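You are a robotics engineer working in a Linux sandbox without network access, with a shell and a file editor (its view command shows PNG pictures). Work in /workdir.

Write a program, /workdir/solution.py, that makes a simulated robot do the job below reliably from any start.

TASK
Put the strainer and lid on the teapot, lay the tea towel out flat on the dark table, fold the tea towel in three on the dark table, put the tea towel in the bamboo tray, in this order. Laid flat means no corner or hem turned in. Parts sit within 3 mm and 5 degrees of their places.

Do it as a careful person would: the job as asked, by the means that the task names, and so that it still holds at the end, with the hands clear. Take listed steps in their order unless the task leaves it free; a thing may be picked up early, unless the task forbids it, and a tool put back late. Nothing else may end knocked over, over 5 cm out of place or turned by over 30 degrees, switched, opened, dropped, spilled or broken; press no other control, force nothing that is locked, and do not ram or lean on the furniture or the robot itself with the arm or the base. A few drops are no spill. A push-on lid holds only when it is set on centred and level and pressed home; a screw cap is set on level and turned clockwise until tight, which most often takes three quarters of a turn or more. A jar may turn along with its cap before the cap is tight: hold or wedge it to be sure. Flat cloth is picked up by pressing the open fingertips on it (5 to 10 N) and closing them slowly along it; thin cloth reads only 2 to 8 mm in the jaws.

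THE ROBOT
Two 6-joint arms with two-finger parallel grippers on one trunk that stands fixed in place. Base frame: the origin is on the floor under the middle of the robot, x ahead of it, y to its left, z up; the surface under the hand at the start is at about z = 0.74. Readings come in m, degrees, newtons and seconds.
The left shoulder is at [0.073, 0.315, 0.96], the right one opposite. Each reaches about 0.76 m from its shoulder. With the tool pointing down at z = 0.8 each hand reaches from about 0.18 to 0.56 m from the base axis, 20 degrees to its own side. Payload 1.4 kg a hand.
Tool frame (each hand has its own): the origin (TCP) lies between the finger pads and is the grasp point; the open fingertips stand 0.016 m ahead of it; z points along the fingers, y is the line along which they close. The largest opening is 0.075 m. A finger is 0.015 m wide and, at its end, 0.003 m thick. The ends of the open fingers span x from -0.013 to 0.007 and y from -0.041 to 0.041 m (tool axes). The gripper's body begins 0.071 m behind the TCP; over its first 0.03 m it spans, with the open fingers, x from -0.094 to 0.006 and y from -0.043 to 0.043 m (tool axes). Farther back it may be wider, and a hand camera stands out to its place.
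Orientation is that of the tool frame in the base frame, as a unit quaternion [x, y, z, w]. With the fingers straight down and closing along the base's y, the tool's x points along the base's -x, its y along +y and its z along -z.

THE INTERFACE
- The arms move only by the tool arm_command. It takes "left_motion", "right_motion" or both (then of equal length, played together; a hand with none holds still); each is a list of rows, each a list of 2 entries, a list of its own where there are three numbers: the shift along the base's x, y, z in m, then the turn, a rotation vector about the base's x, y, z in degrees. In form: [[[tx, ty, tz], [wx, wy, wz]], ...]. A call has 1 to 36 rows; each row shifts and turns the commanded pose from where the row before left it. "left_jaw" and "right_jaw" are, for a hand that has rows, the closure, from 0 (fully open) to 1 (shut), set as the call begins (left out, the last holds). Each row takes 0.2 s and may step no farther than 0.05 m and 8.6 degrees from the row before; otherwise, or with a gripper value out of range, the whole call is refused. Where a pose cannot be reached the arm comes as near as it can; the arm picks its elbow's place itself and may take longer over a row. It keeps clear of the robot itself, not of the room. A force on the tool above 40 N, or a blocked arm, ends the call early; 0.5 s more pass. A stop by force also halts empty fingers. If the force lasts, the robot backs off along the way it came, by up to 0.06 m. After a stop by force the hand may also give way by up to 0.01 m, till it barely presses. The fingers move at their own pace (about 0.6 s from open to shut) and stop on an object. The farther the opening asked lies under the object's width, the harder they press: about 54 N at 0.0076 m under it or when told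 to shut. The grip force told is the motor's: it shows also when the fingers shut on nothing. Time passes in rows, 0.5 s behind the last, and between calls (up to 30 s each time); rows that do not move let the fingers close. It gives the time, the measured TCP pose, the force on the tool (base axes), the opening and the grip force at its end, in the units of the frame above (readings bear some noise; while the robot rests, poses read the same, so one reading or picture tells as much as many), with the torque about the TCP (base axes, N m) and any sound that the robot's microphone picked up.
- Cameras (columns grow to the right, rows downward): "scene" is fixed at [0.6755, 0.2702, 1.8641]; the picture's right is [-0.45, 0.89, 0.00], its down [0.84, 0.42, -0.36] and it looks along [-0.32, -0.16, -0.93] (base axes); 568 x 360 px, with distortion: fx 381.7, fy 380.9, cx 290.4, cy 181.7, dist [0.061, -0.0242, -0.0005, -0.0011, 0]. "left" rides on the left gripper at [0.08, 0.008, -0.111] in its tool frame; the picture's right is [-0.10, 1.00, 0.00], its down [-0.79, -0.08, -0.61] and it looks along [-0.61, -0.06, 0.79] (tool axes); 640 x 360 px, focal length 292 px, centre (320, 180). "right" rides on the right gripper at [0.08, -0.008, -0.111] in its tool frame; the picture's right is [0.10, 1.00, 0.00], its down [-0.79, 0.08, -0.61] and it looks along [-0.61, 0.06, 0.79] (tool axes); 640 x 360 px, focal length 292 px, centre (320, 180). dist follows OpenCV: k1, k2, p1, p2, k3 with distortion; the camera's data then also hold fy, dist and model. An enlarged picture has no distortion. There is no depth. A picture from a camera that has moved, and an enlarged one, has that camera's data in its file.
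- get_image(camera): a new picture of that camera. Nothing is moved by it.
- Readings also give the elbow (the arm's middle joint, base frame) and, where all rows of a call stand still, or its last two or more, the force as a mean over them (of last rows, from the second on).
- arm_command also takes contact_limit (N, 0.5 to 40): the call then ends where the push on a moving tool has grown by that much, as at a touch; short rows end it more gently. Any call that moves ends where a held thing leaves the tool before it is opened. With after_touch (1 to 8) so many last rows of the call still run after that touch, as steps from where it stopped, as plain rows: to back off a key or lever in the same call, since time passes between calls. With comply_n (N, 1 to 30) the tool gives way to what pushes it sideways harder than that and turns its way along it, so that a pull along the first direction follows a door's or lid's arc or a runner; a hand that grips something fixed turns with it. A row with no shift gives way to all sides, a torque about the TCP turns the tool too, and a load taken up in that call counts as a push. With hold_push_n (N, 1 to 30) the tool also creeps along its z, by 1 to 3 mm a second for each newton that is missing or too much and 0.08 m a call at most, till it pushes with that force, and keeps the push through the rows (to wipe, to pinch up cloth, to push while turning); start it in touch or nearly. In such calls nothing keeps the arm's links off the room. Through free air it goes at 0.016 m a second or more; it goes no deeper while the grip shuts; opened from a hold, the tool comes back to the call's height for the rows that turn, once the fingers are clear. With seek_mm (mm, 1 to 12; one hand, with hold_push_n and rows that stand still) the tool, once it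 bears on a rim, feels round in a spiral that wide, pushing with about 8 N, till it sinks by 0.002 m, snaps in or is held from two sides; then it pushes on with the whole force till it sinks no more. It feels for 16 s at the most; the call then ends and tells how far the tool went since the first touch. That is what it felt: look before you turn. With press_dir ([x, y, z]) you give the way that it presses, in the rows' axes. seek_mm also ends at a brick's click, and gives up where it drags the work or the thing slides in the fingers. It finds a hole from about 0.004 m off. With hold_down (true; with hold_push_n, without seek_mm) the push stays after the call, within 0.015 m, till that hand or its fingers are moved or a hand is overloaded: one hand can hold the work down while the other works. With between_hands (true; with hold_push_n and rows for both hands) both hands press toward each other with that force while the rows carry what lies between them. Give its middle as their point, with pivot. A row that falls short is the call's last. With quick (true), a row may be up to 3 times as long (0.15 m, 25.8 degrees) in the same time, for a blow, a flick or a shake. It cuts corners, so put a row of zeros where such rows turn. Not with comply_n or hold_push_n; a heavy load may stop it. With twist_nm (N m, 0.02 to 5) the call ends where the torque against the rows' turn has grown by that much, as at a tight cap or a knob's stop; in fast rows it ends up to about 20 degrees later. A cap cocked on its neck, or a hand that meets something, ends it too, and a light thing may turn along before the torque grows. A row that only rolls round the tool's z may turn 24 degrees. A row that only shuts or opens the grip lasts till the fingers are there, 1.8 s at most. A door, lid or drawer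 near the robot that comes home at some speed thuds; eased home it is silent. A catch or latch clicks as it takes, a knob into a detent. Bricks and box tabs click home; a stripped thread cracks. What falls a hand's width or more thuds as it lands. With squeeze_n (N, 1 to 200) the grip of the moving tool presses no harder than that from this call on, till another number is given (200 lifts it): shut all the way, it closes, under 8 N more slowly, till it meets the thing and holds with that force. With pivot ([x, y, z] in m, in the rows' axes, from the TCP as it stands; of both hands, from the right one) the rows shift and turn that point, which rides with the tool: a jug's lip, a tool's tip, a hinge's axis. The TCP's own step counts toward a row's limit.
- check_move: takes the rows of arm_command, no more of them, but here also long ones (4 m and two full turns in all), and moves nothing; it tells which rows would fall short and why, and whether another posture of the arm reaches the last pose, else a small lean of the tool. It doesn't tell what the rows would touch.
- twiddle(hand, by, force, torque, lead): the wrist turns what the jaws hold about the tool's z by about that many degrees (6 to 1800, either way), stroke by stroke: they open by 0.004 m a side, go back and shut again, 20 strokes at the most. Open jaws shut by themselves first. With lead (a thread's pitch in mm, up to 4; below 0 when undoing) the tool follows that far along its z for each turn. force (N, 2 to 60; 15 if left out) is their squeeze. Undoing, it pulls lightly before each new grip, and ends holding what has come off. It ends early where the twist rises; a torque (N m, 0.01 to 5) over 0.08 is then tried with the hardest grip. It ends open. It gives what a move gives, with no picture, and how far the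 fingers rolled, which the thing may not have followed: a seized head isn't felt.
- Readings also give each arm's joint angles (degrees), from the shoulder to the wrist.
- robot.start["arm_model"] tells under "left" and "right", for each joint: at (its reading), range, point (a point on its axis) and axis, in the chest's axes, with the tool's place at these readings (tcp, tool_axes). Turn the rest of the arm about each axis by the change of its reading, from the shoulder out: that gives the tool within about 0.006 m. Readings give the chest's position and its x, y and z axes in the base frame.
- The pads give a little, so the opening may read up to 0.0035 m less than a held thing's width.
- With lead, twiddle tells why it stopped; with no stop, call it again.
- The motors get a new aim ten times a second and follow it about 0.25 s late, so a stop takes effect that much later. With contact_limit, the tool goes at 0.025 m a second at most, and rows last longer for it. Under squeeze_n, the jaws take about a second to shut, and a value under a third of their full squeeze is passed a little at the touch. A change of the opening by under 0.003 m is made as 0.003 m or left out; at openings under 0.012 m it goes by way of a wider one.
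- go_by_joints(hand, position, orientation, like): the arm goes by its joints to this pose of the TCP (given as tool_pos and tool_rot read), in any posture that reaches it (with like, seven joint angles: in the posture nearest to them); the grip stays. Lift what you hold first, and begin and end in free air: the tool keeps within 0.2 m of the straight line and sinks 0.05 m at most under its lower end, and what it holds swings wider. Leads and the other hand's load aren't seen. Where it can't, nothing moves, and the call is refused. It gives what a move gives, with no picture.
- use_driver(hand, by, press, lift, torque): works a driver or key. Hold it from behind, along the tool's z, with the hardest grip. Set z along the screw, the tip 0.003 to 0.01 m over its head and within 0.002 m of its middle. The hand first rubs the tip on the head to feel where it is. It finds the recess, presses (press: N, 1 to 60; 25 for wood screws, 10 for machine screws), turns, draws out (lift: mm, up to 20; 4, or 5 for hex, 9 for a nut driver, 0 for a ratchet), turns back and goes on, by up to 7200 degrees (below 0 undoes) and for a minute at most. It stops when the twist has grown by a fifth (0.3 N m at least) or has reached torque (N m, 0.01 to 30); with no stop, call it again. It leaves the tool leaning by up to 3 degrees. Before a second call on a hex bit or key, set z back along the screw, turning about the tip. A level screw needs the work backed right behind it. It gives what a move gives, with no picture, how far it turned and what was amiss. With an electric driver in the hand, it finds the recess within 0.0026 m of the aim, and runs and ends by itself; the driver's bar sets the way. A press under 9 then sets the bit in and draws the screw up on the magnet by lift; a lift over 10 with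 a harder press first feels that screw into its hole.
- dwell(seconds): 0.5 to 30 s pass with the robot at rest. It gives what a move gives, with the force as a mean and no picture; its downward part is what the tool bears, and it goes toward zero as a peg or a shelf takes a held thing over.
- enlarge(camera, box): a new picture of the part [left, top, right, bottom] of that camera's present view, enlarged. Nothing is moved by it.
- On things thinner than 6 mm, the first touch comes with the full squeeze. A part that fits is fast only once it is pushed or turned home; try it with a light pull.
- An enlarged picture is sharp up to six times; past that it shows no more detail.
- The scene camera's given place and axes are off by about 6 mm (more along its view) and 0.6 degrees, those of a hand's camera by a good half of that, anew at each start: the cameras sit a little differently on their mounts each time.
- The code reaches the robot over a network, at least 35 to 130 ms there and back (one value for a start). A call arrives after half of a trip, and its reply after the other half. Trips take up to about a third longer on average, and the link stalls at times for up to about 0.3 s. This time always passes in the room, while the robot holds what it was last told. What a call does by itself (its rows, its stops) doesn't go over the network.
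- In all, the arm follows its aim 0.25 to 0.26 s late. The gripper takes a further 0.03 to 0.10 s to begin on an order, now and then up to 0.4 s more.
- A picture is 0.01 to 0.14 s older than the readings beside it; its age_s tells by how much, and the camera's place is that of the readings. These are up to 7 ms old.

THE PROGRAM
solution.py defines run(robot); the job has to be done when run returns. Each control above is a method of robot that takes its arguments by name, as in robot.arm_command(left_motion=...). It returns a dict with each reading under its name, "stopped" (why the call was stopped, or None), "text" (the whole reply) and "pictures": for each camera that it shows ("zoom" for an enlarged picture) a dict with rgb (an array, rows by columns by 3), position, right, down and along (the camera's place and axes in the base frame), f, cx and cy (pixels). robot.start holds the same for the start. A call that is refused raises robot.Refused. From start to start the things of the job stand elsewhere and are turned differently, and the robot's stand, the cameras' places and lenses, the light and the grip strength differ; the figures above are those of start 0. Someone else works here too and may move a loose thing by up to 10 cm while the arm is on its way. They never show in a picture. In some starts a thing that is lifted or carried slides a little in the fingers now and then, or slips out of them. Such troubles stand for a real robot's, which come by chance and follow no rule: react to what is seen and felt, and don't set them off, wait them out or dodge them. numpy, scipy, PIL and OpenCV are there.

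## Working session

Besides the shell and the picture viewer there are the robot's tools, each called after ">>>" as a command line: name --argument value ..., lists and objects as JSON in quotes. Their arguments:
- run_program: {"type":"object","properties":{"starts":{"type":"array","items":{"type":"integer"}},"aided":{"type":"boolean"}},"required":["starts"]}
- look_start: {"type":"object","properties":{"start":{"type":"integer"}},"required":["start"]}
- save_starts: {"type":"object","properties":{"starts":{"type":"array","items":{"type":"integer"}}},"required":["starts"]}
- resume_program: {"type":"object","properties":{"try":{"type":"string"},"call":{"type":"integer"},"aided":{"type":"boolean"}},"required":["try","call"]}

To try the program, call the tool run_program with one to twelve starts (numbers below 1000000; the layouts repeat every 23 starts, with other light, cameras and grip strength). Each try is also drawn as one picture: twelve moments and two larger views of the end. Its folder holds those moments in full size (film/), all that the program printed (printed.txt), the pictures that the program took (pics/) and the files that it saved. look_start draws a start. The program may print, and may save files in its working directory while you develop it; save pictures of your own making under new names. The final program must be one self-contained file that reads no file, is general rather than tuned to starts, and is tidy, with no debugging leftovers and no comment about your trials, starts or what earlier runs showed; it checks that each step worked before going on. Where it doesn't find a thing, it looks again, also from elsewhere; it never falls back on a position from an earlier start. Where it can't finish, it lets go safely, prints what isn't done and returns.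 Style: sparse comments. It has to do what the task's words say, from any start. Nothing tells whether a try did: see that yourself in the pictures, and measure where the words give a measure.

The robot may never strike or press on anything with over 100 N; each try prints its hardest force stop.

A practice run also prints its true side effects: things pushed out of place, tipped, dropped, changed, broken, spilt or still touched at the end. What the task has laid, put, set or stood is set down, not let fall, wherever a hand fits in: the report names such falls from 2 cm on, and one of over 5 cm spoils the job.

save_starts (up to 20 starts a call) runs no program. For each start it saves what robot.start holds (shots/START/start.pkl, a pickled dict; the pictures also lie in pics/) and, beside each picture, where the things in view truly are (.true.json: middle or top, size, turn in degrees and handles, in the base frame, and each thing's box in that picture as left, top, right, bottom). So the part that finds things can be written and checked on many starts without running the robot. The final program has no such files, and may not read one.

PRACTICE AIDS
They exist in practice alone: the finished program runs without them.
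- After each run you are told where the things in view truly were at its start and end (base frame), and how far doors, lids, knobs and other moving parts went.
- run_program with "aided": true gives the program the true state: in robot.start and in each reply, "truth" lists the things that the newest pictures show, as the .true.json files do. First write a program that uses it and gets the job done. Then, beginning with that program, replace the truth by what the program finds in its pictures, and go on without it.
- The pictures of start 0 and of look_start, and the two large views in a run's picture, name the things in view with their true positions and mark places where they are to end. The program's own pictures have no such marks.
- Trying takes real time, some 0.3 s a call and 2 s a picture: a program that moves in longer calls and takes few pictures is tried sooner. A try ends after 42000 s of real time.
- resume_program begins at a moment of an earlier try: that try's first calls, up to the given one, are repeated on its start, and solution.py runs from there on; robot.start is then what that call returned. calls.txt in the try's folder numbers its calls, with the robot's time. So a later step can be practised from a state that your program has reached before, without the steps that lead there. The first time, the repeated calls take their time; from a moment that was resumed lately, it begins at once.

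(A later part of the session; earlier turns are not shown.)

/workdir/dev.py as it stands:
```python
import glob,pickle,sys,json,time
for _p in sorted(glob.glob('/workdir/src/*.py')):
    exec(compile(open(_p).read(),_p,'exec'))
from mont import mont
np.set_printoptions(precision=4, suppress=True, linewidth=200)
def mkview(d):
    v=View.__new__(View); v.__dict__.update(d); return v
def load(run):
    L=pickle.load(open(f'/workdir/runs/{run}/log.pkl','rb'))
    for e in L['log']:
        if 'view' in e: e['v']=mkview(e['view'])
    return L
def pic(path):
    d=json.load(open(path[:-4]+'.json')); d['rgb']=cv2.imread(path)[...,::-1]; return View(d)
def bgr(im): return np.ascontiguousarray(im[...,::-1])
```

```bash
cd /workdir; cat src/f_towel.py
```

```text
class Towel:
    """Spreads, folds and stows the towel."""

    STEPS = "lay the tea towel out flat", "fold the tea towel in three", "put the tea towel in the tray"
    HOVER = TABLE + 0.12
    RUN = 0.44
    THIRD = 0.133
    # Ways to pinch: how far in, the angle between the fingers' line and the way in, and the closure to begin with.
    FLAT = (0.015, 90, 0.5), (0.017, 65, 0.5), (0.014, 45, 0.5), (0.017, 90, 0.3)
    BUNCHED = (0.015, 90, 0.5), (0.027, 90, 0.4), (0.012, 0, 0.5), (0.02, 60, 0.3)
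    # The worth of a hem of cloth folded from corner to corner: by whether it is a short one, and by its layer.
    HEMS = {(True, 1): 1.6, (True, -1): 0.2, (False, 1): 0.35, (False, -1): 0.03}

    def __init__(self, rig, room, planner):
        self.rig, self.room, self.planner = rig, room, planner
        self.grips, self.corners, self.missed, self.done = {}, {}, [], []
        self.stage, self.scoops, self.hung, self.luck = 0, 0, np.zeros(2), np.random.default_rng(1)

    def find(self):
        """The towel as it lies, with the hands out of the way; it looks again with them elsewhere."""
        for way in range(3):
            self.planner.park(way=way)
            if shape := self.look():
                return shape
        raise Failure("the tea towel is not to be seen")

    def look(self):
        whole = self.rig.look("scene")
        if not self.grips:
            self.room.survey(whole)
        grid = Grid([0.05, -0.9], [0.95, 0.9], 0.004)
        blue = whole.sample(Colours(whole.rgb, 0.6).blue.astype(np.float32), grid.points()) > 0.5
        parts = blobs(morph(morph(blue, cv2.MORPH_CLOSE, 5), cv2.MORPH_OPEN, 2), 200)
        if not parts:
            return None
        cells = grid.place(np.argwhere(morph(parts[0], cv2.MORPH_DILATE, 10)))
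        view = self.rig.close_up("scene", on_cloth(cells))
        shape = Shape(view, Grid(cells.min(0), cells.max(0), 0.001))
        if shape.area < 0.005:
            return None
        cut = shape.outline[~view.shows(on_cloth(shape.outline), 3)]
        if len(cut) < 5 or self.grips:
            return shape
        shared = on_cloth(shape.about(cut[len(cut) // 2], 0.07)[::7])
        return Shape(widened(view, self.peek(cut), shared), Grid(cells.min(0) - 0.07, cells.max(0) + 0.07, 0.001))

    def peek(self, places):
        """A hand's picture of what lies round places at the edge of the scene camera's view."""
        hand = min(HANDS, key=lambda h: self.reach(h, places.mean(0)))
        out = places.mean(0) - self.rig.arms[hand].base
        radius, lean = np.interp(norm(out), [0.2, 0.47, 0.7], [0.22, 0.27, 0.48]), np.interp(norm(out), [0.3, 0.47], [0, 18])
        self.planner.travel({hand: self.rig.polar(hand, SIDE[hand] * bearing(out), radius, 0.98, lean)}, jaws={hand: 0})
        self.rig.sight(hand)
        return self.rig.close_up(hand, on_cloth(np.concatenate([places + 0.1 * heading(a) for a in range(0, 360, 45)])))

    def ways(self, pick, hand):
        """Ways for a hand to pinch its corner: a place, the line along which the fingers close, and their closure."""
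        c = pick[hand]
        side = np.sign(left_of(c.inward) @ (pick[OTHER[hand]].tip - c.tip)) if len(pick) == 2 else 1
        return [(c.tip + inset * c.inward, heading(bearing(c.inward) + side * angle), closure)
                for inset, angle, closure in (self.FLAT if c.flat else self.BUNCHED)]

    def press(self, spots, rots):
        """Sets open fingertips on the cloth and leans on them; returns the hands that got there."""
        rig = self.rig

        def pose(h, z):
            floor = TABLE + 0.006 * (self.room.off_tray(spots[h][0]) < 0)
            return at(spots[h][0], floor + z) - TIP * rots[h][:, 2], rots[h]

        def pressed(h):
            pos, rot = pose(h, -0.006)
            return pos - rig.arms[h].give(pos, rot, 6 * UP), rot

        rig.move({h: [pose(h, 0.022)] for h in spots}, step=0.04, jaws={h: spot[2] for h, spot in spots.items()})
        rig.settle(spots)
        hands = [h for h in spots if norm(rig.tip(h)[:2] - spots[h][0]) < 0.015]
        if hands and rig.move({h: [pose(h, 0), pressed(h)] for h in hands}, step=0.008) and len(hands) == 2:
            for h in hands:
                rig.move({h: [pressed(h)]}, step=0.008)
        return hands

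    def pinch(self, pick):
        """Pinches the cloth up at each hand's corner, trying its ways in turn; lets go if one hand has no luck."""
        rig, spots, down = self.rig, {}, False
        self.corners, rounds = pick, list(zip(*(self.ways(pick, h) for h in pick)))
        for tries in rounds:
            hands = [h for h in pick if h not in self.grips]
            spots.update({h: way for h, way in zip(pick, tries) if h in hands})
            rots, cost = self.planner.grips(spots)
            if cost > 12:
                continue
            if down:
                rig.move({h: [(rig.pos(h) + 0.015 * UP, rig.rot(h))] for h in hands}, step=0.04)
            elif self.planner.travel({h: (at(spots[h][0], self.HOVER), rots[h]) for h in hands}, jaws={h: spots[h][2] for h in hands}):
                for h in hands:
                    rig.sight(h)
            else:
                break
            down = True
            if hands := self.press({h: spots[h] for h in hands}, rots):
                rig.jaws(dict.fromkeys(hands, 1), rows=2)
            least = 0.0008 if tries is rounds[-1] else 0.00135
            self.grips.update({h: rots[h] for h in hands if rig.width(h) >= least and rig.squeeze(h) > 4.5})
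            if len(self.grips) == len(pick):
                self.missed = []
                return True
        self.missed += [c.tip for h, c in pick.items() if h not in self.grips]
        if down:
            self.grips = rots
            self.release()
        return False

    def holds(self):
        return not self.rig.slipped & set(self.grips)

    def release(self):
        hands, self.grips = list(self.grips), {}
        self.rig.jaws(dict.fromkeys(hands, 0.3))
        self.rig.settle(hands)
        self.rig.shift({h: 0.02 * UP - 0.035 * self.rig.rot(h)[:, 2] for h in hands}, step=0.025)

    def carry(self, tips, ends, **options):
        """Takes the held cloth along a path, going on after a stop unless it has slipped."""
        for _ in range(3):
            stopped = self.planner.follow(tips, ends, **options)
            if not self.holds():
                raise Mishap
            gaps = np.max([norm(np.array(points) - self.rig.tip(h)) for h, points in tips.items()], 0)
            if not stopped or gaps[-1] < 0.02:
                return
            tips = {h: points[min(gaps.argmin() + 1, len(points) - 1):] for h, points in tips.items()}
        if gaps[-1] > 0.05:
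            raise Mishap

    def put_down(self):
        """Lays down whatever is still held: where it was taken if it is hardly lifted, trailed out if it hangs from one hand."""
        rig = self.rig
        lost = [h for h in self.grips if h in rig.slipped]
        if lost:
            rig.jaws(dict.fromkeys(lost, 0.3))
        self.grips = {h: rot for h, rot in self.grips.items() if h not in lost}
        low = all(rig.tip(h)[2] < TABLE + 0.14 for h in self.grips)
        if lost and not low:
            self.planner.park(lost)
            with contextlib.suppress(Mishap):
                self.trail_out(*self.grips)
        if self.grips and low:
            self.planner.follow({h: [at(rig.tip(h), TABLE + 0.025)] for h in self.grips}, self.grips, step=0.03)
        elif self.grips and self.holds():
            spots = self.plot(list(self.grips), 0.2 * (len(self.grips) - 1), 0.2, 0.2, 0.1, range(-90, 91, 30))[0]
            self.planner.follow({h: [at(p, max(rig.tip(h)[2], TABLE + 0.1)), at(p, TABLE + 0.02)] for h, p in spots.items()}, self.grips)
        if self.grips:
            self.release()

    def stretch(self):
        """Draws the hands apart until the cloth is taut, eases off, and returns its span."""
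        rig = self.rig
        rig.settle()
        while self.holds():
            line = rig.tip("left") - rig.tip("right")
            lag = (rig.aim["left"][0] - rig.aim["right"][0] - rig.reading("left")[0] + rig.reading("right")[0]) @ unit(line)
            if lag > 0.026:
                by = unit(line) * (lag - 0.004) / 2
                rig.shift({"left": -by, "right": by})
                rig.settle()
            elif norm(line) < 0.42:
                if not rig.shift({h: SIDE[h] * 0.018 * unit(line) for h in HANDS}):
                    continue
            else:
                rig.slipped |= {h for h in HANDS if rig.width(h) < 0.0005}
            if self.holds():
                return norm(rig.tip("left") - rig.tip("right"))
        raise Mishap

    def reach(self, hand, spot, most=0.52):
        radius = norm(spot - self.rig.arms[hand].base)
        return (over(radius, most, 0.06) + over(radius, most - 0.2, 0.5) + over(-radius, -0.25, 0.06)
                + over(-spot[..., 0], -0.275, 0.025))

    def access(self, hand, spot, most=0.52):
        """The cost of pinching or letting go at a place; far out the hand leans, and needs room behind it."""
        room, out = self.room, spot - self.rig.arms[hand].base
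        behind = spot - unit(out) * np.interp(norm(out), [0.42, 0.56], [0, 0.12])[..., None]
        crowding = over(-room.off_things(spot), -0.07, 0.04) + np.minimum(over(-room.off_things(behind), -0.05, 0.022), 1.5)
        return (self.reach(hand, spot, most) + crowding
                + over(-abs(room.off_tray(spot)), -0.03, 0.025) + over(-room.on_table(spot), -0.02, 0.012))

    def strain(self, pick):
        """The cost of the hands' turns for a pick, in the easier of two ways."""
        return min(self.planner.grips({h: self.ways(pick, h)[k] for h in pick})[1] + k for k in (0, 2))

    def plot(self, hands, span, run, width, border, angles, extra=None, judge=None, taper=0.0, most=0.52):
        """The best place to lay hanging cloth: the hands' last places, and the way in which it trails."""
        room = self.room
        x, y, angle = np.meshgrid(room.near + np.arange(0.025, 0.56, 0.015), np.arange(-0.6, 0.61, 0.015), list(angles))
        middle, trail = np.c_[x.ravel(), y.ravel()], heading(angle.ravel())
        across = left_of(trail) * np.sign(trail[:, :1])
        spots = {h: middle + SIDE[h] * span / 2 * across for h in hands}
        cost = sum(self.access(h, p, most) + self.reach(h, p + trail * run, 0.7) for h, p in spots.items())
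        for spot, radius, _ in room.solids():
            a, b = dot(spot - middle, trail), dot(spot - middle, across)
            gap = np.hypot(np.maximum(abs(a - run / 2) - run / 2, 0), np.maximum(abs(b) - width / 2, 0)) - radius
            cost = cost + over(-gap, -0.04, 0.025)
        keep = np.argsort(cost)[:8000]
        spots, trail = {h: p[keep] for h, p in spots.items()}, trail[keep]
        cover = [(a * run, b * (width - 2 * a * taper)) for a in np.linspace(0, 1, 9) for b in np.linspace(-0.5, 0.5, 5)]
        cloth = middle[keep, None] + np.array(cover) @ np.stack([trail, across[keep]], 1)
        cost = cost[keep] + over(-room.on_table(cloth).min(1), -border, 0.015) + (extra(spots, trail, room.off_tray(cloth)) if extra else 0)
        least = np.inf
        for k in np.argsort(cost)[np.arange(24) ** 2 // 2]:
            place = {h: p[k] for h, p in spots.items()}, trail[k]
            if cost[k] < least and (total := cost[k] + (judge(*place) if judge else 0)) < least:
                least, best = total, place
        self.cost = least
        return best

    def flat_plot(self, span):
        """The place for laying the towel flat, away from the robot, by a short hem."""
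        def extra(spots, trail, tray):
            return ((1 + trail[:, 0]) / 0.04 + over(-tray.min(1), -0.035, 0.02) + over(spots["left"][:, 0], self.room.far - 0.065, 0.02)
                    + sum(self.reach(h, p + self.RUN * trail) + 0.5 * self.access(h, p + 0.39 * trail) for h, p in spots.items()))

        def judge(spots, trail):
            return self.headroom(spots, trail)[0] + self.fit(spots, trail, self.RUN, 0.425)

        return self.plot(HANDS, span, 0.4, 0.3, 0.025, range(156, 205, 4), extra, judge, most=0.7)

    def fit(self, spots, trail, along, height):
        """The cost of holding a short hem at a point over the trail."""
        tips = {h: at(p + along * trail, TABLE + height) for h, p in spots.items()}
        return sum(self.planner.choices(h, tips[h], tool(bearing(-trail) + SIDE[h] * 45, 20), tips[OTHER[h]])[2].min() for h in HANDS)

    def headroom(self, spots, trail):
        """The cost of letting go of a short hem at the far places, and the lowest height at which the hands fit in."""
        return min((self.fit(spots, trail, 0, z) + 70 * (z - 0.04), z) for z in (0.04, 0.055, 0.07))

    def interim_plot(self, span, run, start, border, angles, hems, taper=0.0):
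        """A place where short hems, given by their ends along and to the left of the trail, are easy to take next."""
        def picks(spots, trail, hem):
            middle = (spots["left"] + spots["right"]) / 2
            a, b = (middle + p * trail + q * left_of(trail) for p, q in hem)
            along = unit(b - a)
            square = left_of(along) * np.sign(dot(left_of(along), middle + trail * run / 2 - a))[..., None]
            return [{h: Corner(a, unit(square + along), 1, True), OTHER[h]: Corner(b, unit(square - along), 1, True)} for h in HANDS]

        def burden(pick):
            return sum(self.access(h, c.tip) + over(-self.planner.off_arm(h, c.tip, pick[OTHER[h]].tip), -0.23, 0.03)
                       for h, c in pick.items())

        def extra(spots, trail, tray):
            costs = [np.min([burden(pick) for pick in picks(spots, trail, hem)], 0) for hem in hems]
            far = sum(over(norm(p + start * trail - self.rig.arms[h].base), 0.72, 0.02) for h, p in spots.items())
            return np.min(costs, 0) + 0.5 * np.minimum(np.max(costs, 0), 6) + (tray < 0).mean(1) + far

        def judge(spots, trail):
            return self.strain(min((pick for hem in hems for pick in picks(spots, trail, hem)), key=burden))

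        return self.plot(HANDS, span, run, span + 0.03, border, angles, extra, judge, taper)

    def turned(self, inward):
        """The hands' turns that keep each pinch as it was made when the way into the cloth changes."""
        return {h: turn([0, 0, bearing(inward[h]) - bearing(self.corners[h].inward)]) @ rot for h, rot in self.grips.items()}

    def pitched(self, way, lean):
        """The same for cloth that leads one way from all hands, with the fingers leaning that way."""
        return {h: turn(at(-lean * left_of(way), 0)) @ rot for h, rot in self.turned(dict.fromkeys(self.grips, way)).items()}

    def sweep(self, spots, trail, way, ends, **options):
        """Carries the cloth through points given by distance along the trail and height."""
        self.carry({h: [at(p + trail * a, TABLE + z) for a, z in way] for h, p in spots.items()}, ends, **options)

    def lay(self, spots, trail, length, drag, ends, floor=0.0):
        """Lowers hanging cloth while drawing it along, and lets go."""
        floor = max(floor, 0.016 * any(self.room.off_tray(p) < 0.025 for p in spots.values()))
        self.sweep(spots, trail, [(length + drag, length + 0.03 + floor)], ends)
        self.rig.call("dwell", seconds=0.8)
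        way = np.array([(length + drag - 0.08, length - 0.03), (drag + 0.07, 0.07), (0.03, 0.04), (0, 0.008)])
        self.sweep(spots, trail, way + [0, floor], ends, step=0.04)
        self.release()

    def hang(self, middle, trail, apart, ends):
        """Lifts the towel clear of the table between the hands, and returns its span."""
        across = left_of(trail) * np.sign(trail[0])
        self.carry({h: [at(self.rig.tip(h), TABLE + 0.1)] + [at(middle + SIDE[h] * apart / 2 * across, TABLE + z) for z in (0.36, 0.44)]
                    for h in HANDS}, ends, ease=3)
        return self.stretch()

    def lay_flat(self, span, ends):
        """Lays the towel, hanging near the robot by a short hem, out as far as it goes."""
        spots, trail = self.flat_plot(span)
        self.sweep(spots, trail, [(self.RUN, 0.425)], ends, ease=3)
        way = np.array([(0.91, 0.385), (0.63, 0.29), (0.31, 0.185), (0.11, 0.095), (0, self.headroom(spots, trail)[1])]) * [self.RUN, 1]
        self.sweep(spots, trail, way, ends, step=0.04, ease=3)
        self.release()

    def lay_end(self, span):
        """Lays the hem that hangs free where both hands can take it from behind, and the rest in pleats."""
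        spots, trail = self.interim_plot(span, 0.21, 0.31, 0.025, range(-40, 41, 8), [((0.21, 0.145), (0.21, -0.145))])
        ends = self.turned({h: trail - SIDE[h] * left_of(trail) for h in HANDS})
        self.sweep(spots, trail, [(0.31, 0.43)], ends, ease=5)
        way = [(0.24, 0.37), (0.09, 0.3), (0, 0.26), (0.01, 0.19), (0.11, 0.11), (0.06, 0.06), (0, 0.02)]
        self.sweep(spots, trail, way, ends, step=0.04, ease=2)
        self.release()

    def lay_peaks(self, span, top):
        """Lays the towel folded from corner to corner; top is the side of the upper layer's short hem, or 0 if that isn't known."""
        hems = [((0, s * span / 2), (0.22, s * (span / 2 - 0.15))) for s in (1, -1) if s != -top]
        angles = [*range(-40, 41, 10)] + [*range(140, 221, 10)] * abs(top)
        spots, trail = self.interim_plot(span, 0.26, 0.34, 0.015, angles, hems, 0.15)
        self.lay(spots, trail, 0.23, 0.11, self.turned({h: spots[OTHER[h]] - spots[h] for h in HANDS}))

    def trail_out(self, hand):
        """Hangs the towel by one corner and trails it out on the table."""
        def extra(spots, trail, tray):
            tail = spots[hand] + trail * 0.48
            return self.access(OTHER[hand], tail) + self.reach(hand, tail, 0.61) + 0.5 * (tray < 0).mean(1)

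        spots, trail = self.plot([hand], 0, 0.55, 0.2, 0.05, -SIDE[hand] * np.arange(45, 136, 15), extra)
        ends, tip, self.hung = self.turned({hand: trail}), self.rig.tip(hand), spots[hand]
        start = spots[hand] + trail * 0.55
        self.carry({hand: [at(tip, max(tip[2], TABLE + 0.15)), at((tip[:2] + start) / 2, TABLE + 0.45)]}, ends)
        self.lay(spots, trail, 0.47, 0.08, ends)

    def spread(self, behind, top):
        """Hangs the towel between the two held corners, feels which they are, and lays it down."""
        apart = min(norm(self.corners["left"].tip - self.corners["right"].tip) - 0.05, 0.38)
        spots, trail = self.flat_plot(min(apart, 0.27))
        ends = self.turned({h: (trail if behind else -trail) + SIDE[h] * left_of(trail) for h in HANDS})
        ends = {h: turn(at(40 * behind * left_of(trail), 0)) @ rot for h, rot in ends.items()}
        along = self.RUN if behind and all(c.flat for c in self.corners.values()) else 0.33
        span = self.hang((spots["left"] + spots["right"]) / 2 + along * trail, trail, apart, ends)
        if span < 0.33 and behind:
            self.lay_flat(span, ends)
        elif span < 0.33:
            self.lay_end(span)
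        elif span < 0.415:
            hems = [((0, s * span / 2), (0.27, s * span / 2)) for s in (1, -1)]
            spots, trail = self.interim_plot(span, 0.37, 0.37, 0.06, range(-50, 51, 10), hems)
            self.lay(spots, trail, 0.29, 0.08, self.turned({h: trail - SIDE[h] * left_of(trail) for h in HANDS}), 0.025)
        else:
            self.lay_peaks(span, top)

    def worth(self, shape, a, b):
        """How much hanging the towel between a left and a right corner should open it."""
        apart, trust = norm(a.tip - b.tip), a.trust * b.trust
        if a.layer or b.layer:
            return 0 if a.layer and b.layer else trust * self.HEMS[apart < 0.33, a.layer + b.layer]
        behind = shape.behind(a, b)
        astride = np.interp(min((behind > 0.02).sum(), (behind < -0.02).sum()) * shape.grid.cell ** 2, [0.0003, 0.0015], [0, 1])
        crumpled = np.interp(shape.area, [0.048, 0.058], [1, 0])
        if apart > 0.44 or any(c.layer for c in shape.corners):
            return trust * (0.3 + 0.4 * max(crumpled, astride * (shape.area < 0.09))) * (1, 1.7, 1.3)[shape.top_side(a, b)]
        if apart > 0.33:
            _, _, length, width = shape.box()
            twisted = astride * (shape.area < min(0.064, 0.8 * length * width))
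            return max(trust, 0.35 * crumpled * (apart > 0.93 * length)) * (0.1 + 0.65 * max(crumpled, twisted))
        if not (0.245 < apart < 0.32 and shape.hemmed(a, b)):
            short = np.interp(apart, [0.19, 0.245, 0.25], [0.4 * crumpled, crumpled, 1])
            return 0.8 * trust * short * (1 - 0.7 * astride * (1 - crumpled)) * (0.5 if shape.area > 0.095 else 1)
        if a.flat and b.flat:
            return 3.0 if behind.mean() > 0 else 1.6
        return 0.5 if shape.area > 0.095 else 1.5 * min(trust / 0.7, 1) * (1 if shape.twist(*((b, a) if a.flat else (a, b))) < 42 else 0.2)

    def options(self, shape):
        """Corners for one hand or for both, with their worth."""
        corners = [c for c in shape.corners if c.trust > 0.6 or shape.area < 0.085]
        if shape.area > 0.07 and not any(c.layer for c in corners):
            corners += [c for c in shape.box_corners() if all(norm(c.tip - d.tip) > 0.03 for d in corners)]
        extent = norm(shape.hull - shape.middle).max()
        for h in HANDS:
            edge = shape.outline[self.access(h, shape.outline).argmin()]
            for c in corners + [Corner(edge, unit(shape.about(edge, 0.04).mean(0) - edge), 0, False)]:
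                worth = (0.14 + 0.2 * abs(c.layer)) * c.trust + 0.18 * (norm(c.tip - shape.middle) / extent) ** 2
                yield worth * np.interp(shape.area, [0.035, 0.06], [1, 0.2]) * (0.4 if norm(c.tip - self.hung) < 0.06 else 1), {h: c}
        for a, b in itertools.permutations(corners, 2):
            if shape.area > 0.027 and norm(a.tip - b.tip) > 0.18 and a.tip[1] > b.tip[1] - 0.08:
                yield self.worth(shape, a, b), {"left": a, "right": b}

    @staticmethod
    def kind(shape, pick):
        """One corner, or two that span a short hem (taken from before or behind), a long hem or a diagonal."""
        size = int(np.digitize(norm(np.ptp([c.tip for c in pick.values()], axis=0)), [0.1, 0.33, 0.44]))
        return size, size == 1 and bool(shape.behind(*pick.values()).mean() > 0)

    def choose(self, shape):
        """The most promising corners; a kind of step that was just repeated counts for less."""
        def merit(worth, pick):
            repeats = len(list(itertools.takewhile(self.kind(shape, pick).__eq__, self.done[::-1])))
            burden = sum(0.2 * self.access(h, c.tip + 0.015 * c.inward) + 0.7 * sum(norm(c.tip - p) < 0.04 for p in self.missed)
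                         for h, c in pick.items())
            return np.log(worth + 1e-4) - 0.5 * repeats - burden + self.luck.normal(0, 0.07)

        most, best = -np.inf, None
        for value, pick in sorted(((merit(*option), option[1]) for option in self.options(shape)), key=lambda o: -o[0]):
            if value > most and (value := value - (self.strain(pick) / 8) ** 2) > most:
                most, best = value, pick
        return best

    def open_up(self, shape):
        pick = self.choose(shape)
        if self.pinch(pick):
            self.done.append(self.kind(shape, pick))
            self.spread(self.done[-1][1], shape.top_side(*pick.values())) if len(pick) == 2 else self.trail_out(*pick)

    def fold(self, shape):
        """Lifts the near hem and lays the towel back and forth in three layers, a finger's room from the tray."""
        room, axis = self.room, shape.box()[1]
        corners = {h: Corner(tip, unit(axis - SIDE[h] * left_of(axis)), 1, True) for h, tip in shape.ends(-axis).items()}
        if not self.pinch(corners):
            return
        half = norm(corners["left"].tip - corners["right"].tip) / 2 - 0.014
        middle = (corners["left"].tip + corners["right"].tip) / 2 + 0.011 * axis
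        middle = middle + axis * (max(room.near, 0.25) + 0.02 - middle[0])
        spare = room.off_things(middle + 0.146 * left_of(axis) + np.linspace(0, 0.2, 9)[:, None] * axis).min() - 0.03
        middle = middle + left_of(axis) * np.clip(min((0.045 - room.off_tray(shape.outline).min()) / 0.6, spare), 0, 0.05)
        self.sweep({h: middle + SIDE[h] * half * left_of(axis) for h in HANDS}, axis, [(0.01, 0.06), (0, 0.245)], self.grips, step=0.035)
        shape = self.look()
        if shape is None:
            raise Mishap
        far = shape.ends(axis)
        across = unit(far["left"] - far["right"])
        if abs(norm(far["left"] - far["right"]) - 0.29) > 0.03:
            raise Mishap
        hem = {h: (far["left"] + far["right"]) / 2 + SIDE[h] * half * across for h in HANDS}
        way = [(self.THIRD - 0.01, 0.255), (-0.02, 0.115), (0.02, 0.1), (self.THIRD - 0.04, 0.045), (self.THIRD - 0.011, 0.018)]
        self.sweep(hem, left_of(across), way, self.grips, step=0.03)
        self.release()

    def lies_ready(self, shape):
        """Whether flat cloth lies free on the table, with its near hem within reach of both hands."""
        room, axis = self.room, shape.box()[1]
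        free = min(room.on_table(shape.hull).min(), room.off_tray(shape.outline).min(), room.off_things(shape.outline).min())
        return free > 0 and axis[0] > 0.9 and all(self.access(h, tip + 0.012 * axis) < 2.5 for h, tip in shape.ends(-axis).items())

    def folded(self, shape, fill=0.87):
        _, _, length, width = shape.box()
        return 0.265 < length < 0.325 and 0.122 < width < 0.168 and shape.area > fill * length * width

    def stowed(self, shape):
        return self.folded(shape, 0.8) and self.room.off_tray(shape.hull).max() < 0.002

    def scoop(self, end, axis):
        """Slides the right hand's lower finger under an end of the folded towel; whether it then holds all layers."""
        rig, hand = self.rig, "right"
        level, gap = tool(bearing(axis) - 90), self.room.off_tray(end)
        back, tilt = np.interp(gap, [0.015, 0.03], [0.007, 0.014]), np.interp(gap, [0.02, 0.052], [20, 45])

        def pose(along, z, tilt, force=0):
            rot = turn(at(-tilt * left_of(axis), 0)) @ level
            pos = at(end + along * axis, TABLE + z) + rot @ [0, 0.033 * np.sign(rot[2, 1]), -TIP]
            return pos - rig.arms[hand].give(pos, rot, force * UP), rot

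        pos, rot = pose(-back, 0.09, tilt)
        if not self.planner.travel({hand: (pos + TIP * rot[:, 2], rot)}, jaws={hand: 0.2}):
            return False
        rig.sight(hand)
        rig.move({hand: [pose(-back, 0.026, tilt)]}, step=0.04)
        rig.settle([hand])
        rig.move({hand: [pose(-back, 0, tilt), pose(-back, -0.006, tilt, 1)]}, step=0.008)
        under = [pose(0, -0.006, max(tilt, 32), 1), pose(0.035, -0.006, 45, 1)]
        rig.move({hand: under}, step=0.005, swing=3, hold_push_n=1, press_dir=[0, 0, -1])
        rig.settle([hand])
        rig.jaws({hand: 1}, rows=2)
        self.grips, self.corners = {hand: level}, {hand: Corner(end, axis, 1, False)}
        self.snap('pinched')
        if rig.width(hand) > (0.0026 if self.scoops < 3 else 0.0012):
            return True
        self.slide_out(axis, 0.035 + back / 2, 0.2)
        return False

    def slide_out(self, axis, distance, closure):
        """Opens the right hand and draws its finger out from under the cloth."""
        self.grips = {}
        self.rig.jaws({"right": closure})
        self.rig.settle(["right"])
        self.rig.shift({"right": at(-distance * axis, 0.004)}, step=0.01)
        self.rig.shift({"right": 0.05 * UP})

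    def stow(self, shape):
        """Hangs the folded towel by one end and lays it along the tray."""
        middle, axis, length, _ = shape.box()
        axis = axis * np.sign(axis[1])
        end, self.scoops = middle - axis * length / 2, self.scoops + 1
        if not self.scoop(end, axis):
            return
        centre, trail, _ = self.room.tray
        top, spots = end + 0.09 * axis + [0.03, 0], {"right": centre - 0.108 * trail}
        self.sweep({"right": end}, axis, [(0.03, 0.08), (0.07, 0.2)], self.pitched(axis, 15), step=0.035)
        self.carry({"right": [at(top, TABLE + 0.33)]}, self.pitched(unit(top - self.rig.arms["right"].base), 45), step=0.035)
        self.sweep(spots, trail, [(0.32, 0.32)], self.pitched(trail, 45))
        self.rig.call("dwell", seconds=0.8)
        self.snap('hung')
        way = [(0.32, 0.28), (0.24, 0.225), (0.12, 0.13), (0.04, 0.05), (0, 0.016)]
        self.sweep(spots, trail, way, self.pitched(trail, 0), step=0.03)
        self.slide_out(trail, 0.02, 0.7)

    def finish(self, seconds):
        """Does whichever step the towel's state calls for, until it lies folded in the tray."""
        end, tried_fold = self.rig.state["t"] + seconds, False
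        while self.rig.state["t"] < end:
            shape = self.find()
            try:
                if tried_fold and self.stowed(shape):
                    self.stage = 3
                    return
                if tried_fold and self.folded(shape) and self.scoops < 5 and self.room.off_tray(shape.middle) > 0:
                    self.stage = 2
                    self.stow(shape)
                elif tried_fold := shape.flat() and self.lies_ready(shape):
                    self.stage, self.scoops = 1, 0
                    self.fold(shape)
                else:
                    self.stage = 0
                    self.open_up(shape)
            except Mishap:
                self.put_down()
        raise Failure("the tea towel has taken too long")
```

```bash
cd /workdir; cat exp/e23.py; cat exp/_res.py; cat src/e_shape.py; cat src/z_run.py
```

```text
RUN='032_start326'
JOBS=['shake','lift','edge']
def air(T,tag):
    rig=T.rig; p=np.mean([rig.tip(h) for h in T.grips],0)
    pts=np.array([[p[0]+a,p[1]+b,z] for a in(-.1,.1) for b in(-.17,.17) for z in(TABLE,p[2])])
    keep(rig,'hand',rig.close_up('scene',pts)); rep(rig,tag,list(T.grips))
def shake(T,way,xs):
    t0=T.rig.state['t']
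    r=T.rig.send({h:[(at(x*way,0),0*UP) for x in np.diff([0]+xs+[0,0])] for h in T.grips},quick=True)
    print('shake',r,len(xs)+2,'rows in',round(T.rig.state['t']-t0,1)); air(T,'shaken'); T.rig.call('dwell',seconds=2)
def test(robot):
    J=job(JOBS,35); rig,room,planner,T=resumed(robot,RUN); rig.jaws({'left':0},squeeze_n=200)
    def near(shape):
        m,ax,l,w=shape.box(); out={}
        for h in HANDS:
            tip=m-l/2*ax+SIDE[h]*w/2*left_of(ax); out[h]=Corner(shape.outline[norm(shape.outline-tip).argmin()],unit(ax-SIDE[h]*left_of(ax)),1,True)
        return out
    shape=T.find(); pick=near(shape)
    if J=='lift':
        for inset,xs in ((.055,None),(.06,[.03,-.03]*4)):
            c=pick['left']; T.ways=lambda p,h:[(c.tip+inset*c.inward,c.inward,.5)]*2
            if T.pinch({'left':c}):
                p=c.tip+inset*c.inward; T.sweep({'left':p},c.inward,[(0,.05),(0,.12)],T.grips,step=.02); rig.call('dwell',seconds=1); air(T,'up')
                keep(rig,'hand',rig.look('left'))
                if xs: shake(T,c.inward,xs)
                T.sweep({'left':p},c.inward,[(-.08,.1),(-.06,.07),(0,.01)],T.grips,step=.02); T.release()
            shape=T.find(); pick=near(shape)
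        return
    if not T.pinch(pick): return
    if J=='shake':
        hang=T.hang
        def shaken(middle,trail,*a):
            span=hang(middle,trail,*a); air(T,'hung'); shake(T,trail,[.05,.03,-.05,-.03,.05,-.05,.06,-.06,.06,-.06,.06,-.06,.05,-.04]); air(T,'calm'); return span
    T.spread(False,0); shape=T.find()
    pick={h:Corner(tip,unit(-shape.box()[1]*0+unit(shape.about(tip,.04).mean(0)-tip)),1,True) for h,tip in shape.ends(np.array([1.,0])).items()}
    if not T.pinch(pick): return
    if J=='shake': T.hang=shaken
    else:
        def lay_flat(span,ends):
            spots,trail=T.flat_plot(span); x=np.mean([p[0] for p in spots.values()]); run=(x-room.near+.015)/-trail[0]; print('run',run,T.fit(spots,trail,run,.36))
            T.sweep(spots,trail,[(run,.43),(run,.35)],ends,ease=3); air(T,'over')
            T.sweep(spots,trail,[(.5,.35),(.4,.35),(.277,.29),(.136,.185),(.048,.095),(0,T.headroom(spots,trail)[1])],ends,step=.04,ease=3); T.release()
        T.lay_flat=lay_flat
    T.spread(True,0); T.find()
run=guarded(test)

import os as _os, glob as _glob
def resumed(robot,run):
    L=_pk.load(open(f'/workdir/runs/{run}/log.pkl','rb')); start=dict(L['start']); start['pictures']={}
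    for n in ('scene','left','right'):
        d=_json.load(open(f'/workdir/runs/{run}/pics/000_{n}.json')); d['rgb']=cv2.imread(f'/workdir/runs/{run}/pics/000_{n}.png')[...,::-1]; start['pictures'][n]=d
    class P:
        def __getattr__(s,n): return start if n=='start' else getattr(robot,n)
    rig=Rig(P()); rig.call('dwell',seconds=0.5); rig.settle()
    room=Room(); room.__dict__.update([e for e in L['log'] if 'room' in e][0]['room']); planner=Planner(rig,room)
    f=sorted(_glob.glob(f'/workdir/runs/*{run[3:]}/cal.pkl'))
    if f:
        c=_pk.load(open(f[0],'rb')); rig.mount=c['mount']; rig.ground.__dict__.update(c['ground'])
        for h in HANDS: rig.drift[h].__dict__.update(c[h])
    else:
        rig.rise(); rig.calibrate()
        c=dict(mount=rig.mount,ground=dict(grain=rig.ground.grain),**{h:{k:v for k,v in rig.drift[h].__dict__.items() if k!='arm'} for h in HANDS})
        _pk.dump(c,open('cal.pkl','wb'))
    return rig,room,planner,Towel(rig,room,planner)
def job(jobs,first):
    """by the number of finished tries from number first on"""
    k=len({f.split('/')[-2][:3] for f in _glob.glob('/workdir/runs/*/log.pkl') if int(f.split('/')[-2][:3])>=first})
    print('JOB',k,jobs[k%len(jobs)],_time.strftime('%H:%M:%S')); return jobs[k%len(jobs)]


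Corner = collections.namedtuple("Corner", "tip inward trust flat layer", defaults=[0])


class Shape:
    """The towel as seen from above: its outline, and the corners that stick out."""

    PERIOD, STRIPE = 0.0424, 0.0175

    def __init__(self, view, grid):
        self.grid = grid
        points = grid.points(TABLE + 0.003)
        colours = Colours(view.rgb, 0.6)
        blue = view.sample(morph(colours.blue, cv2.MORPH_OPEN, 1).astype(np.float32), points) > 0.5
        near = cv2.distanceTransform((~blue).astype(np.uint8), cv2.DIST_L2, 5) * grid.cell < 0.017
        pale = view.sample(white_or_blue(colours).astype(np.float32), points) > 0.5
        parts = blobs(morph(morph(near & pale, cv2.MORPH_OPEN, 1), cv2.MORPH_CLOSE, 2))
        self.mask = ndimage.binary_fill_holes(parts[0]) if parts else np.zeros(grid.shape, bool)
        self.area = self.mask.sum() * grid.cell ** 2
        if not parts:
            return
        warm = view.sample(colours.warm, points)
        white, dark = np.percentile(warm[self.mask], [88, 6])
        self.dye = np.clip((white - warm) / (white - dark), 0, 1).astype(np.float32)
        contour = cv2.findContours(self.mask.astype(np.uint8), cv2.RETR_EXTERNAL, cv2.CHAIN_APPROX_NONE)[0][0]
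        self.outline = grid.place(contour[:, 0, ::-1])
        self.hull = self.outline[cv2.convexHull(self.outline.astype(np.float32), returnPoints=False)[:, 0]]
        self.cells = grid.place(np.argwhere(self.mask))
        self.middle = self.cells.mean(0)

    def about(self, point, radius):
        return self.cells[norm(self.cells - point) < radius]

    def weave(self, t):
        return np.clip(0.5 + (self.STRIPE / 2 - abs(t % self.PERIOD - self.PERIOD / 2)) / 0.004, 0, 1) / 2

    def likeness(self, tip, inward):
        """How well a free corner of the woven pattern fits near a tip (0 to 1), with its place and bisector."""
        ab = Grid([-0.0051, -0.0051], [0.035, 0.035], 0.0026).points()[..., :2].reshape(-1, 2) + 0.0012
        inside = ab.min(1) > 0
        dye = self.weave(ab).sum(1)
        weight = np.exp(-norm(ab) / 0.02)
        cover = blur(self.mask, 0.7)

        def misfit(v):
            hems = heading(v[..., 2:4]) * v[..., 4:6, None]
            p = v[..., None, :2] / 1000 + ab @ hems
            seen = self.grid.read(cover, p)
            wrong = np.where(inside, seen * (2 * (self.grid.read(self.dye, p) - dye)) ** 2 + (1 - seen) ** 2, seen ** 2)
            warp = ((v[..., 3] - v[..., 2] - 90) / 130) ** 2 + 0.5 * ((v[..., 4:6] - 1) ** 2).sum(-1)
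            return np.minimum(wrong, 1) @ weight / weight.sum() + warp

        best = np.r_[tip * 1000, bearing(inward) - 45, bearing(inward) + 45, 1, 1]
        spread = np.array([3, 3, 18, 18, 0.08, 0.08])
        draw = np.random.default_rng(0)
        for _ in range(9):
            trials = best + draw.normal(size=(150, 6)) * spread
            elite = trials[np.argsort(misfit(trials))[:12]]
            best, spread = elite.mean(0), 0.5 * elite.std(0) + 0.45 * spread
        return 1 - float(misfit(best)), best[:2] / 1000, heading(best[2:4].mean())

    def share(self, radius):
        """For each point of the outline, the part of a disc about it that is cloth."""
        kernel = disc(int(radius / self.grid.cell)).astype(np.float32)
        return self.grid.read(cv2.filter2D(self.mask.astype(np.float32), -1, kernel / kernel.sum()), self.outline)

    def corners(self):
        """Points that stick out, each with the way into the cloth and the chance that it is a true corner."""
        wide, close = self.share(0.016), self.share(0.006)
        found = []
        for k in np.argsort(wide):
            tip = self.outline[k]
            around = norm(self.outline - tip) < 0.008
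            if wide[k] > 0.43 or wide[k] > wide[around].min() or any(norm(tip - c.tip) < 0.016 for c in found):
                continue
            inward = unit(self.about(tip, 0.03).mean(0) - tip)
            like, place, bisector = self.likeness(tip, inward)
            like -= 0.6 * max(0, close[around].min() - 0.36)
            white = 1 - np.clip(2 * self.grid.read(self.dye, self.about(tip, 0.008)).mean(), 0, 1)
            narrow = np.clip((0.3 - len(self.about(tip, 0.04)) * self.grid.cell ** 2 / (np.pi * 0.04 ** 2)) / 0.15, 0, 1)
            trust = max(np.clip((like - 0.78) / 0.18, 0, 1), 0.1 + (0.2 + 0.45 * white) * narrow)
            found.append(Corner(place, bisector, trust, True) if like > 0.9 else Corner(tip, inward, trust, False))
        return found and self.layered(found)

    def hemmed(self, a, b):
        """Whether one straight hem runs between two corners, of which at least one lies flat."""
        gaps = norm(np.linspace(a.tip, b.tip, 20)[:, None] - self.outline[::2]).min(1)
        along = unit(b.tip - a.tip)
        square = all(abs(abs(c.inward @ along) - 0.7) < 0.2 for c in (a, b) if c.flat)
        return (a.flat or b.flat) and square and gaps.max() < 0.015

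    def behind(self, left, right):
        """How far each cell lies on the robot's side of the line between two hands' corners."""
        return (self.cells - left.tip) @ left_of(unit(left.tip - right.tip))

    def twist(self, a, b):
        """How far the weave on top, well inside a short hem, is turned from that hem; 180 is the most."""
        along = unit(b.tip - a.tip)
        probe = a.tip + 0.2 * along + 0.17 * left_of(along) * np.sign(left_of(along) @ (self.middle - a.tip))
        inside = (norm(self.grid.points()[..., :2] - probe) < 0.04) & morph(self.mask, cv2.MORPH_ERODE, 4)
        slope = np.tensordot([1, 1j], np.gradient(blur(self.dye, 1.5)), 1)[inside] / complex(*along)
        return abs(np.angle((slope ** 4 / (abs(slope) ** 2 + 1e-9)).sum(), deg=True))

    def layered(self, corners):
        """The corners as they are judged together; on cloth folded from corner to corner, the other two get their layer."""
        ends = max(itertools.product(corners, repeat=2), key=lambda pair: norm(pair[0].tip - pair[1].tip))
        span, across = norm(ends[0].tip - ends[1].tip), left_of(unit(ends[0].tip - ends[1].tip))
        across = across * np.sign(across @ (self.middle - ends[0].tip))
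        overhang = ((self.cells - ends[0].tip) @ across < -0.04).sum() * self.grid.cell ** 2
        if span < 0.4 or not 0.048 < self.area < 0.095 or overhang > 0.004:
            return [c._replace(trust=max(c.trust, 0.8)) if any(norm(c.tip - d.tip) > 0.44 for d in corners) else c for c in corners]
        found, peaks = [], {}
        for c in corners:
            near, far = sorted(ends, key=lambda end: norm(c.tip - end.tip))
            gap, height = norm(c.tip - near.tip), (c.tip - near.tip) @ across
            if gap < 0.05:
                found.append(c._replace(trust=max(c.trust, 0.3 if gap else np.interp(span, [0.4, 0.46], [0.5, 0.95]))))
            elif c.flat or height > 0.13 and norm(c.tip - far.tip) > 0.34:
                peak = c._replace(trust=max(c.trust, np.interp(height, [0.13, 0.21], [0.2, 0.8])))
                peaks.setdefault(near is ends[0], []).append((peak, self.twist(near, peak)))
        peaks = [max(side, key=lambda peak: peak[0].trust) for side in peaks.values()]
        limit = np.mean([twist for _, twist in peaks]) if len(peaks) == 2 and min(c.trust for c, _ in peaks) > 0.5 else 42
        return found + [c._replace(layer=1 if twist < limit else -1) for c, twist in peaks]

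    def top_side(self, left, right):
        """Seen from a fold between two corners: 1 if the upper layer's short hem is, or will be, on the left, -1 on the right, else 0."""
        behind = self.behind(left, right)
        if min(behind.max(), -behind.min()) > 0.13:
            far = self.cells[behind.argmin()]
            return int(np.sign(norm(far - right.tip) - norm(far - left.tip)))
        side = left_of(self.middle - (left.tip + right.tip) / 2)
        return int(np.sign(sum(c.trust * c.layer * np.sign(side @ (c.tip - self.middle)) for c in self.corners)))

    def extreme(self, direction):
        return self.hull[np.argmax(self.hull @ direction)]

    def ends(self, axis):
        """The left and the right corner at the end to which the axis points."""
        return {h: self.extreme(axis + SIDE[h] * left_of(axis) * np.sign(axis[0])) for h in HANDS}

    def box_corners(self):
        axis = self.box()[1]
        ways = [unit(a * axis + b * left_of(axis)) for a in (1, -1) for b in (1, -1)]
        return [Corner(self.extreme(way), -way, 0.6, False) for way in ways]

    def flat(self):
        """Whether the cloth has its full size and its pale border all round, with no dark square at a turned-in edge."""
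        middle, axis, length, width = self.box()
        full = max(0.114, 0.965 * cv2.contourArea(self.hull.astype(np.float32)))
        if self.area < full or not (0.4 < length < 0.445 and 0.28 < width < 0.325):
            return False
        dark = (self.dye > 0.8) & self.mask & ~morph(self.mask, cv2.MORPH_ERODE, 5)
        if cv2.boxFilter(dark.astype(np.float32), -1, (25, 25), normalize=False).max() > 5:
            return False
        tips = [middle + a * length / 2 * axis + b * width / 2 * left_of(axis) for a in (1, -1) for b in (1, -1)]
        return all(norm(self.outline - p).min() < 0.022 or any(c.flat and norm(c.tip - p) < 0.035 for c in self.corners) for p in tips)

    def box(self):
        """The tightest rectangle round the cloth: middle, long axis, length and width."""
        middle, size, angle = cv2.minAreaRect(self.hull.astype(np.float32))
        axis = heading(angle if size[0] > size[1] else angle + 90)
        return np.array(middle), axis * np.sign(axis[0]), max(size), min(size)


def look_round(rig, room):
    """Surveys the table, with the hands in other places until the teapot and the tray are both seen."""
    for way in range(6):
        rig.rise(way)
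        room.survey(rig.look("scene"))
        if room.pot is not None and room.tray is not None:
            return
    raise Failure("the teapot or the tray is not to be seen")


def run(robot):
    rig, room = Rig(robot), Room()
    planner = Planner(rig, room)
    teapot, towel = Teapot(rig, room, planner), Towel(rig, room, planner)
    try:
        look_round(rig, room)
        rig.calibrate()
        teapot.close()
        towel.finish(1800)
        if not teapot.still_closed():
            teapot.close()
            planner.park()
        print("Done: the teapot is closed and the folded tea towel lies in the tray.")
    except (Failure, Mishap, robot.Refused) as reason:
        with contextlib.suppress(Mishap, robot.Refused):
            teapot.put_down()
            towel.put_down()
        undone = [f"put the {part.name} on the teapot" for part in teapot.PARTS if part.name not in teapot.placed]
        print(f"Stopped: {str(reason) or 'a move went wrong'}. Not done:", "; ".join(undone + list(towel.STEPS[towel.stage:])))
```

>>> resume_program --try "runs/032_start326" --call 165 --aided true

```text
start 326: the program ran to its end; ended at 347 s after 54 calls; force stops 0; side effects: none; picture: runs/035_start326/film.png
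truly, at the start (base frame, m): teapot middle [0.627, 0.152, 0.778], turned -147.0 degrees; tea strainer middle [0.264, 0.209, 0.77], turned -7.0 degrees; teapot lid middle [0.258, 0.448, 0.757], turned 89.0 degrees; tea towel middle [0.482, -0.056, 0.765], its own corners [[0.423, 0.041, 0.741], [0.407, -0.034, 0.741], [0.576, -0.152, 0.741], [0.44, -0.115, 0.756]], 18% lying open; dark table top [0.485, 0.0, 0.74], turned -90.0 degrees; towel tray top [0.41, -0.36, 0.746], turned -90.0 degrees; bamboo tray middle [0.41, -0.36, 0.751], turned -90.0 degrees
truly, at the end (base frame, m): teapot middle [0.627, 0.152, 0.778], turned -147.0 degrees; tea strainer middle [0.627, 0.152, 0.796], turned 78.0 degrees; teapot lid middle [0.627, 0.152, 0.836], turned -51.0 degrees; tea towel middle [0.572, -0.058, 0.743], its own corners [[0.755, 0.044, 0.741], [0.741, -0.243, 0.743], [0.337, -0.156, 0.745], [0.455, 0.074, 0.741]], 93% lying open; dark table top [0.485, 0.0, 0.74], turned -90.0 degrees; towel tray top [0.41, -0.36, 0.746], turned -90.0 degrees; bamboo tray middle [0.41, -0.36, 0.751], turned -90.0 degrees
```

>>> resume_program --try "runs/032_start326" --call 165 --aided true

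```text
start 326: the program ran to its end; ended at 319 s after 45 calls; force stops 0; side effects: none; picture: runs/036_start326/film.png
truly, at the start (base frame, m): teapot middle [0.627, 0.152, 0.778], turned -147.0 degrees; tea strainer middle [0.264, 0.209, 0.77], turned -7.0 degrees; teapot lid middle [0.258, 0.448, 0.757], turned 89.0 degrees; tea towel middle [0.482, -0.056, 0.765], its own corners [[0.423, 0.041, 0.741], [0.407, -0.034, 0.741], [0.576, -0.152, 0.741], [0.44, -0.115, 0.756]], 18% lying open; dark table top [0.485, 0.0, 0.74], turned -90.0 degrees; towel tray top [0.41, -0.36, 0.746], turned -90.0 degrees; bamboo tray middle [0.41, -0.36, 0.751], turned -90.0 degrees
truly, at the end (base frame, m): teapot middle [0.627, 0.152, 0.778], turned -147.0 degrees; tea strainer middle [0.627, 0.152, 0.796], turned 78.0 degrees; teapot lid middle [0.627, 0.152, 0.836], turned -51.0 degrees; tea towel middle [0.445, -0.006, 0.746], its own corners [[0.652, 0.11, 0.745], [0.602, -0.18, 0.742], [0.225, -0.035, 0.744], [0.361, 0.084, 0.742]], 75% lying open; dark table top [0.485, 0.0, 0.74], turned -90.0 degrees; towel tray top [0.41, -0.36, 0.746], turned -90.0 degrees; bamboo tray middle [0.41, -0.36, 0.751], turned -90.0 degrees
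```

>>> resume_program --try "runs/032_start326" --call 165 --aided true

```text
start 326: the program ran to its end; ended at 325 s after 38 calls; force stops 0; side effects: tea towel is still touched; picture: runs/037_start326/film.png
truly, at the start (base frame, m): teapot middle [0.627, 0.152, 0.778], turned -147.0 degrees; tea strainer middle [0.264, 0.209, 0.77], turned -7.0 degrees; teapot lid middle [0.258, 0.448, 0.757], turned 89.0 degrees; tea towel middle [0.482, -0.056, 0.765], its own corners [[0.423, 0.041, 0.741], [0.407, -0.034, 0.741], [0.576, -0.152, 0.741], [0.44, -0.115, 0.756]], 18% lying open; dark table top [0.485, 0.0, 0.74], turned -90.0 degrees; towel tray top [0.41, -0.36, 0.746], turned -90.0 degrees; bamboo tray middle [0.41, -0.36, 0.751], turned -90.0 degrees
truly, at the end (base frame, m): teapot middle [0.627, 0.152, 0.778], turned -147.0 degrees; tea strainer middle [0.627, 0.152, 0.796], turned 78.0 degrees; teapot lid middle [0.627, 0.152, 0.836], turned -51.0 degrees; tea towel middle [0.178, 0.017, 0.9], its own corners [[0.207, 0.063, 1.021], [0.218, 0.025, 0.932], [0.227, -0.108, 0.741], [0.199, 0.085, 0.753]], 13% lying open; dark table top [0.485, 0.0, 0.74], turned -90.0 degrees; towel tray top [0.41, -0.36, 0.746], turned -90.0 degrees
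```

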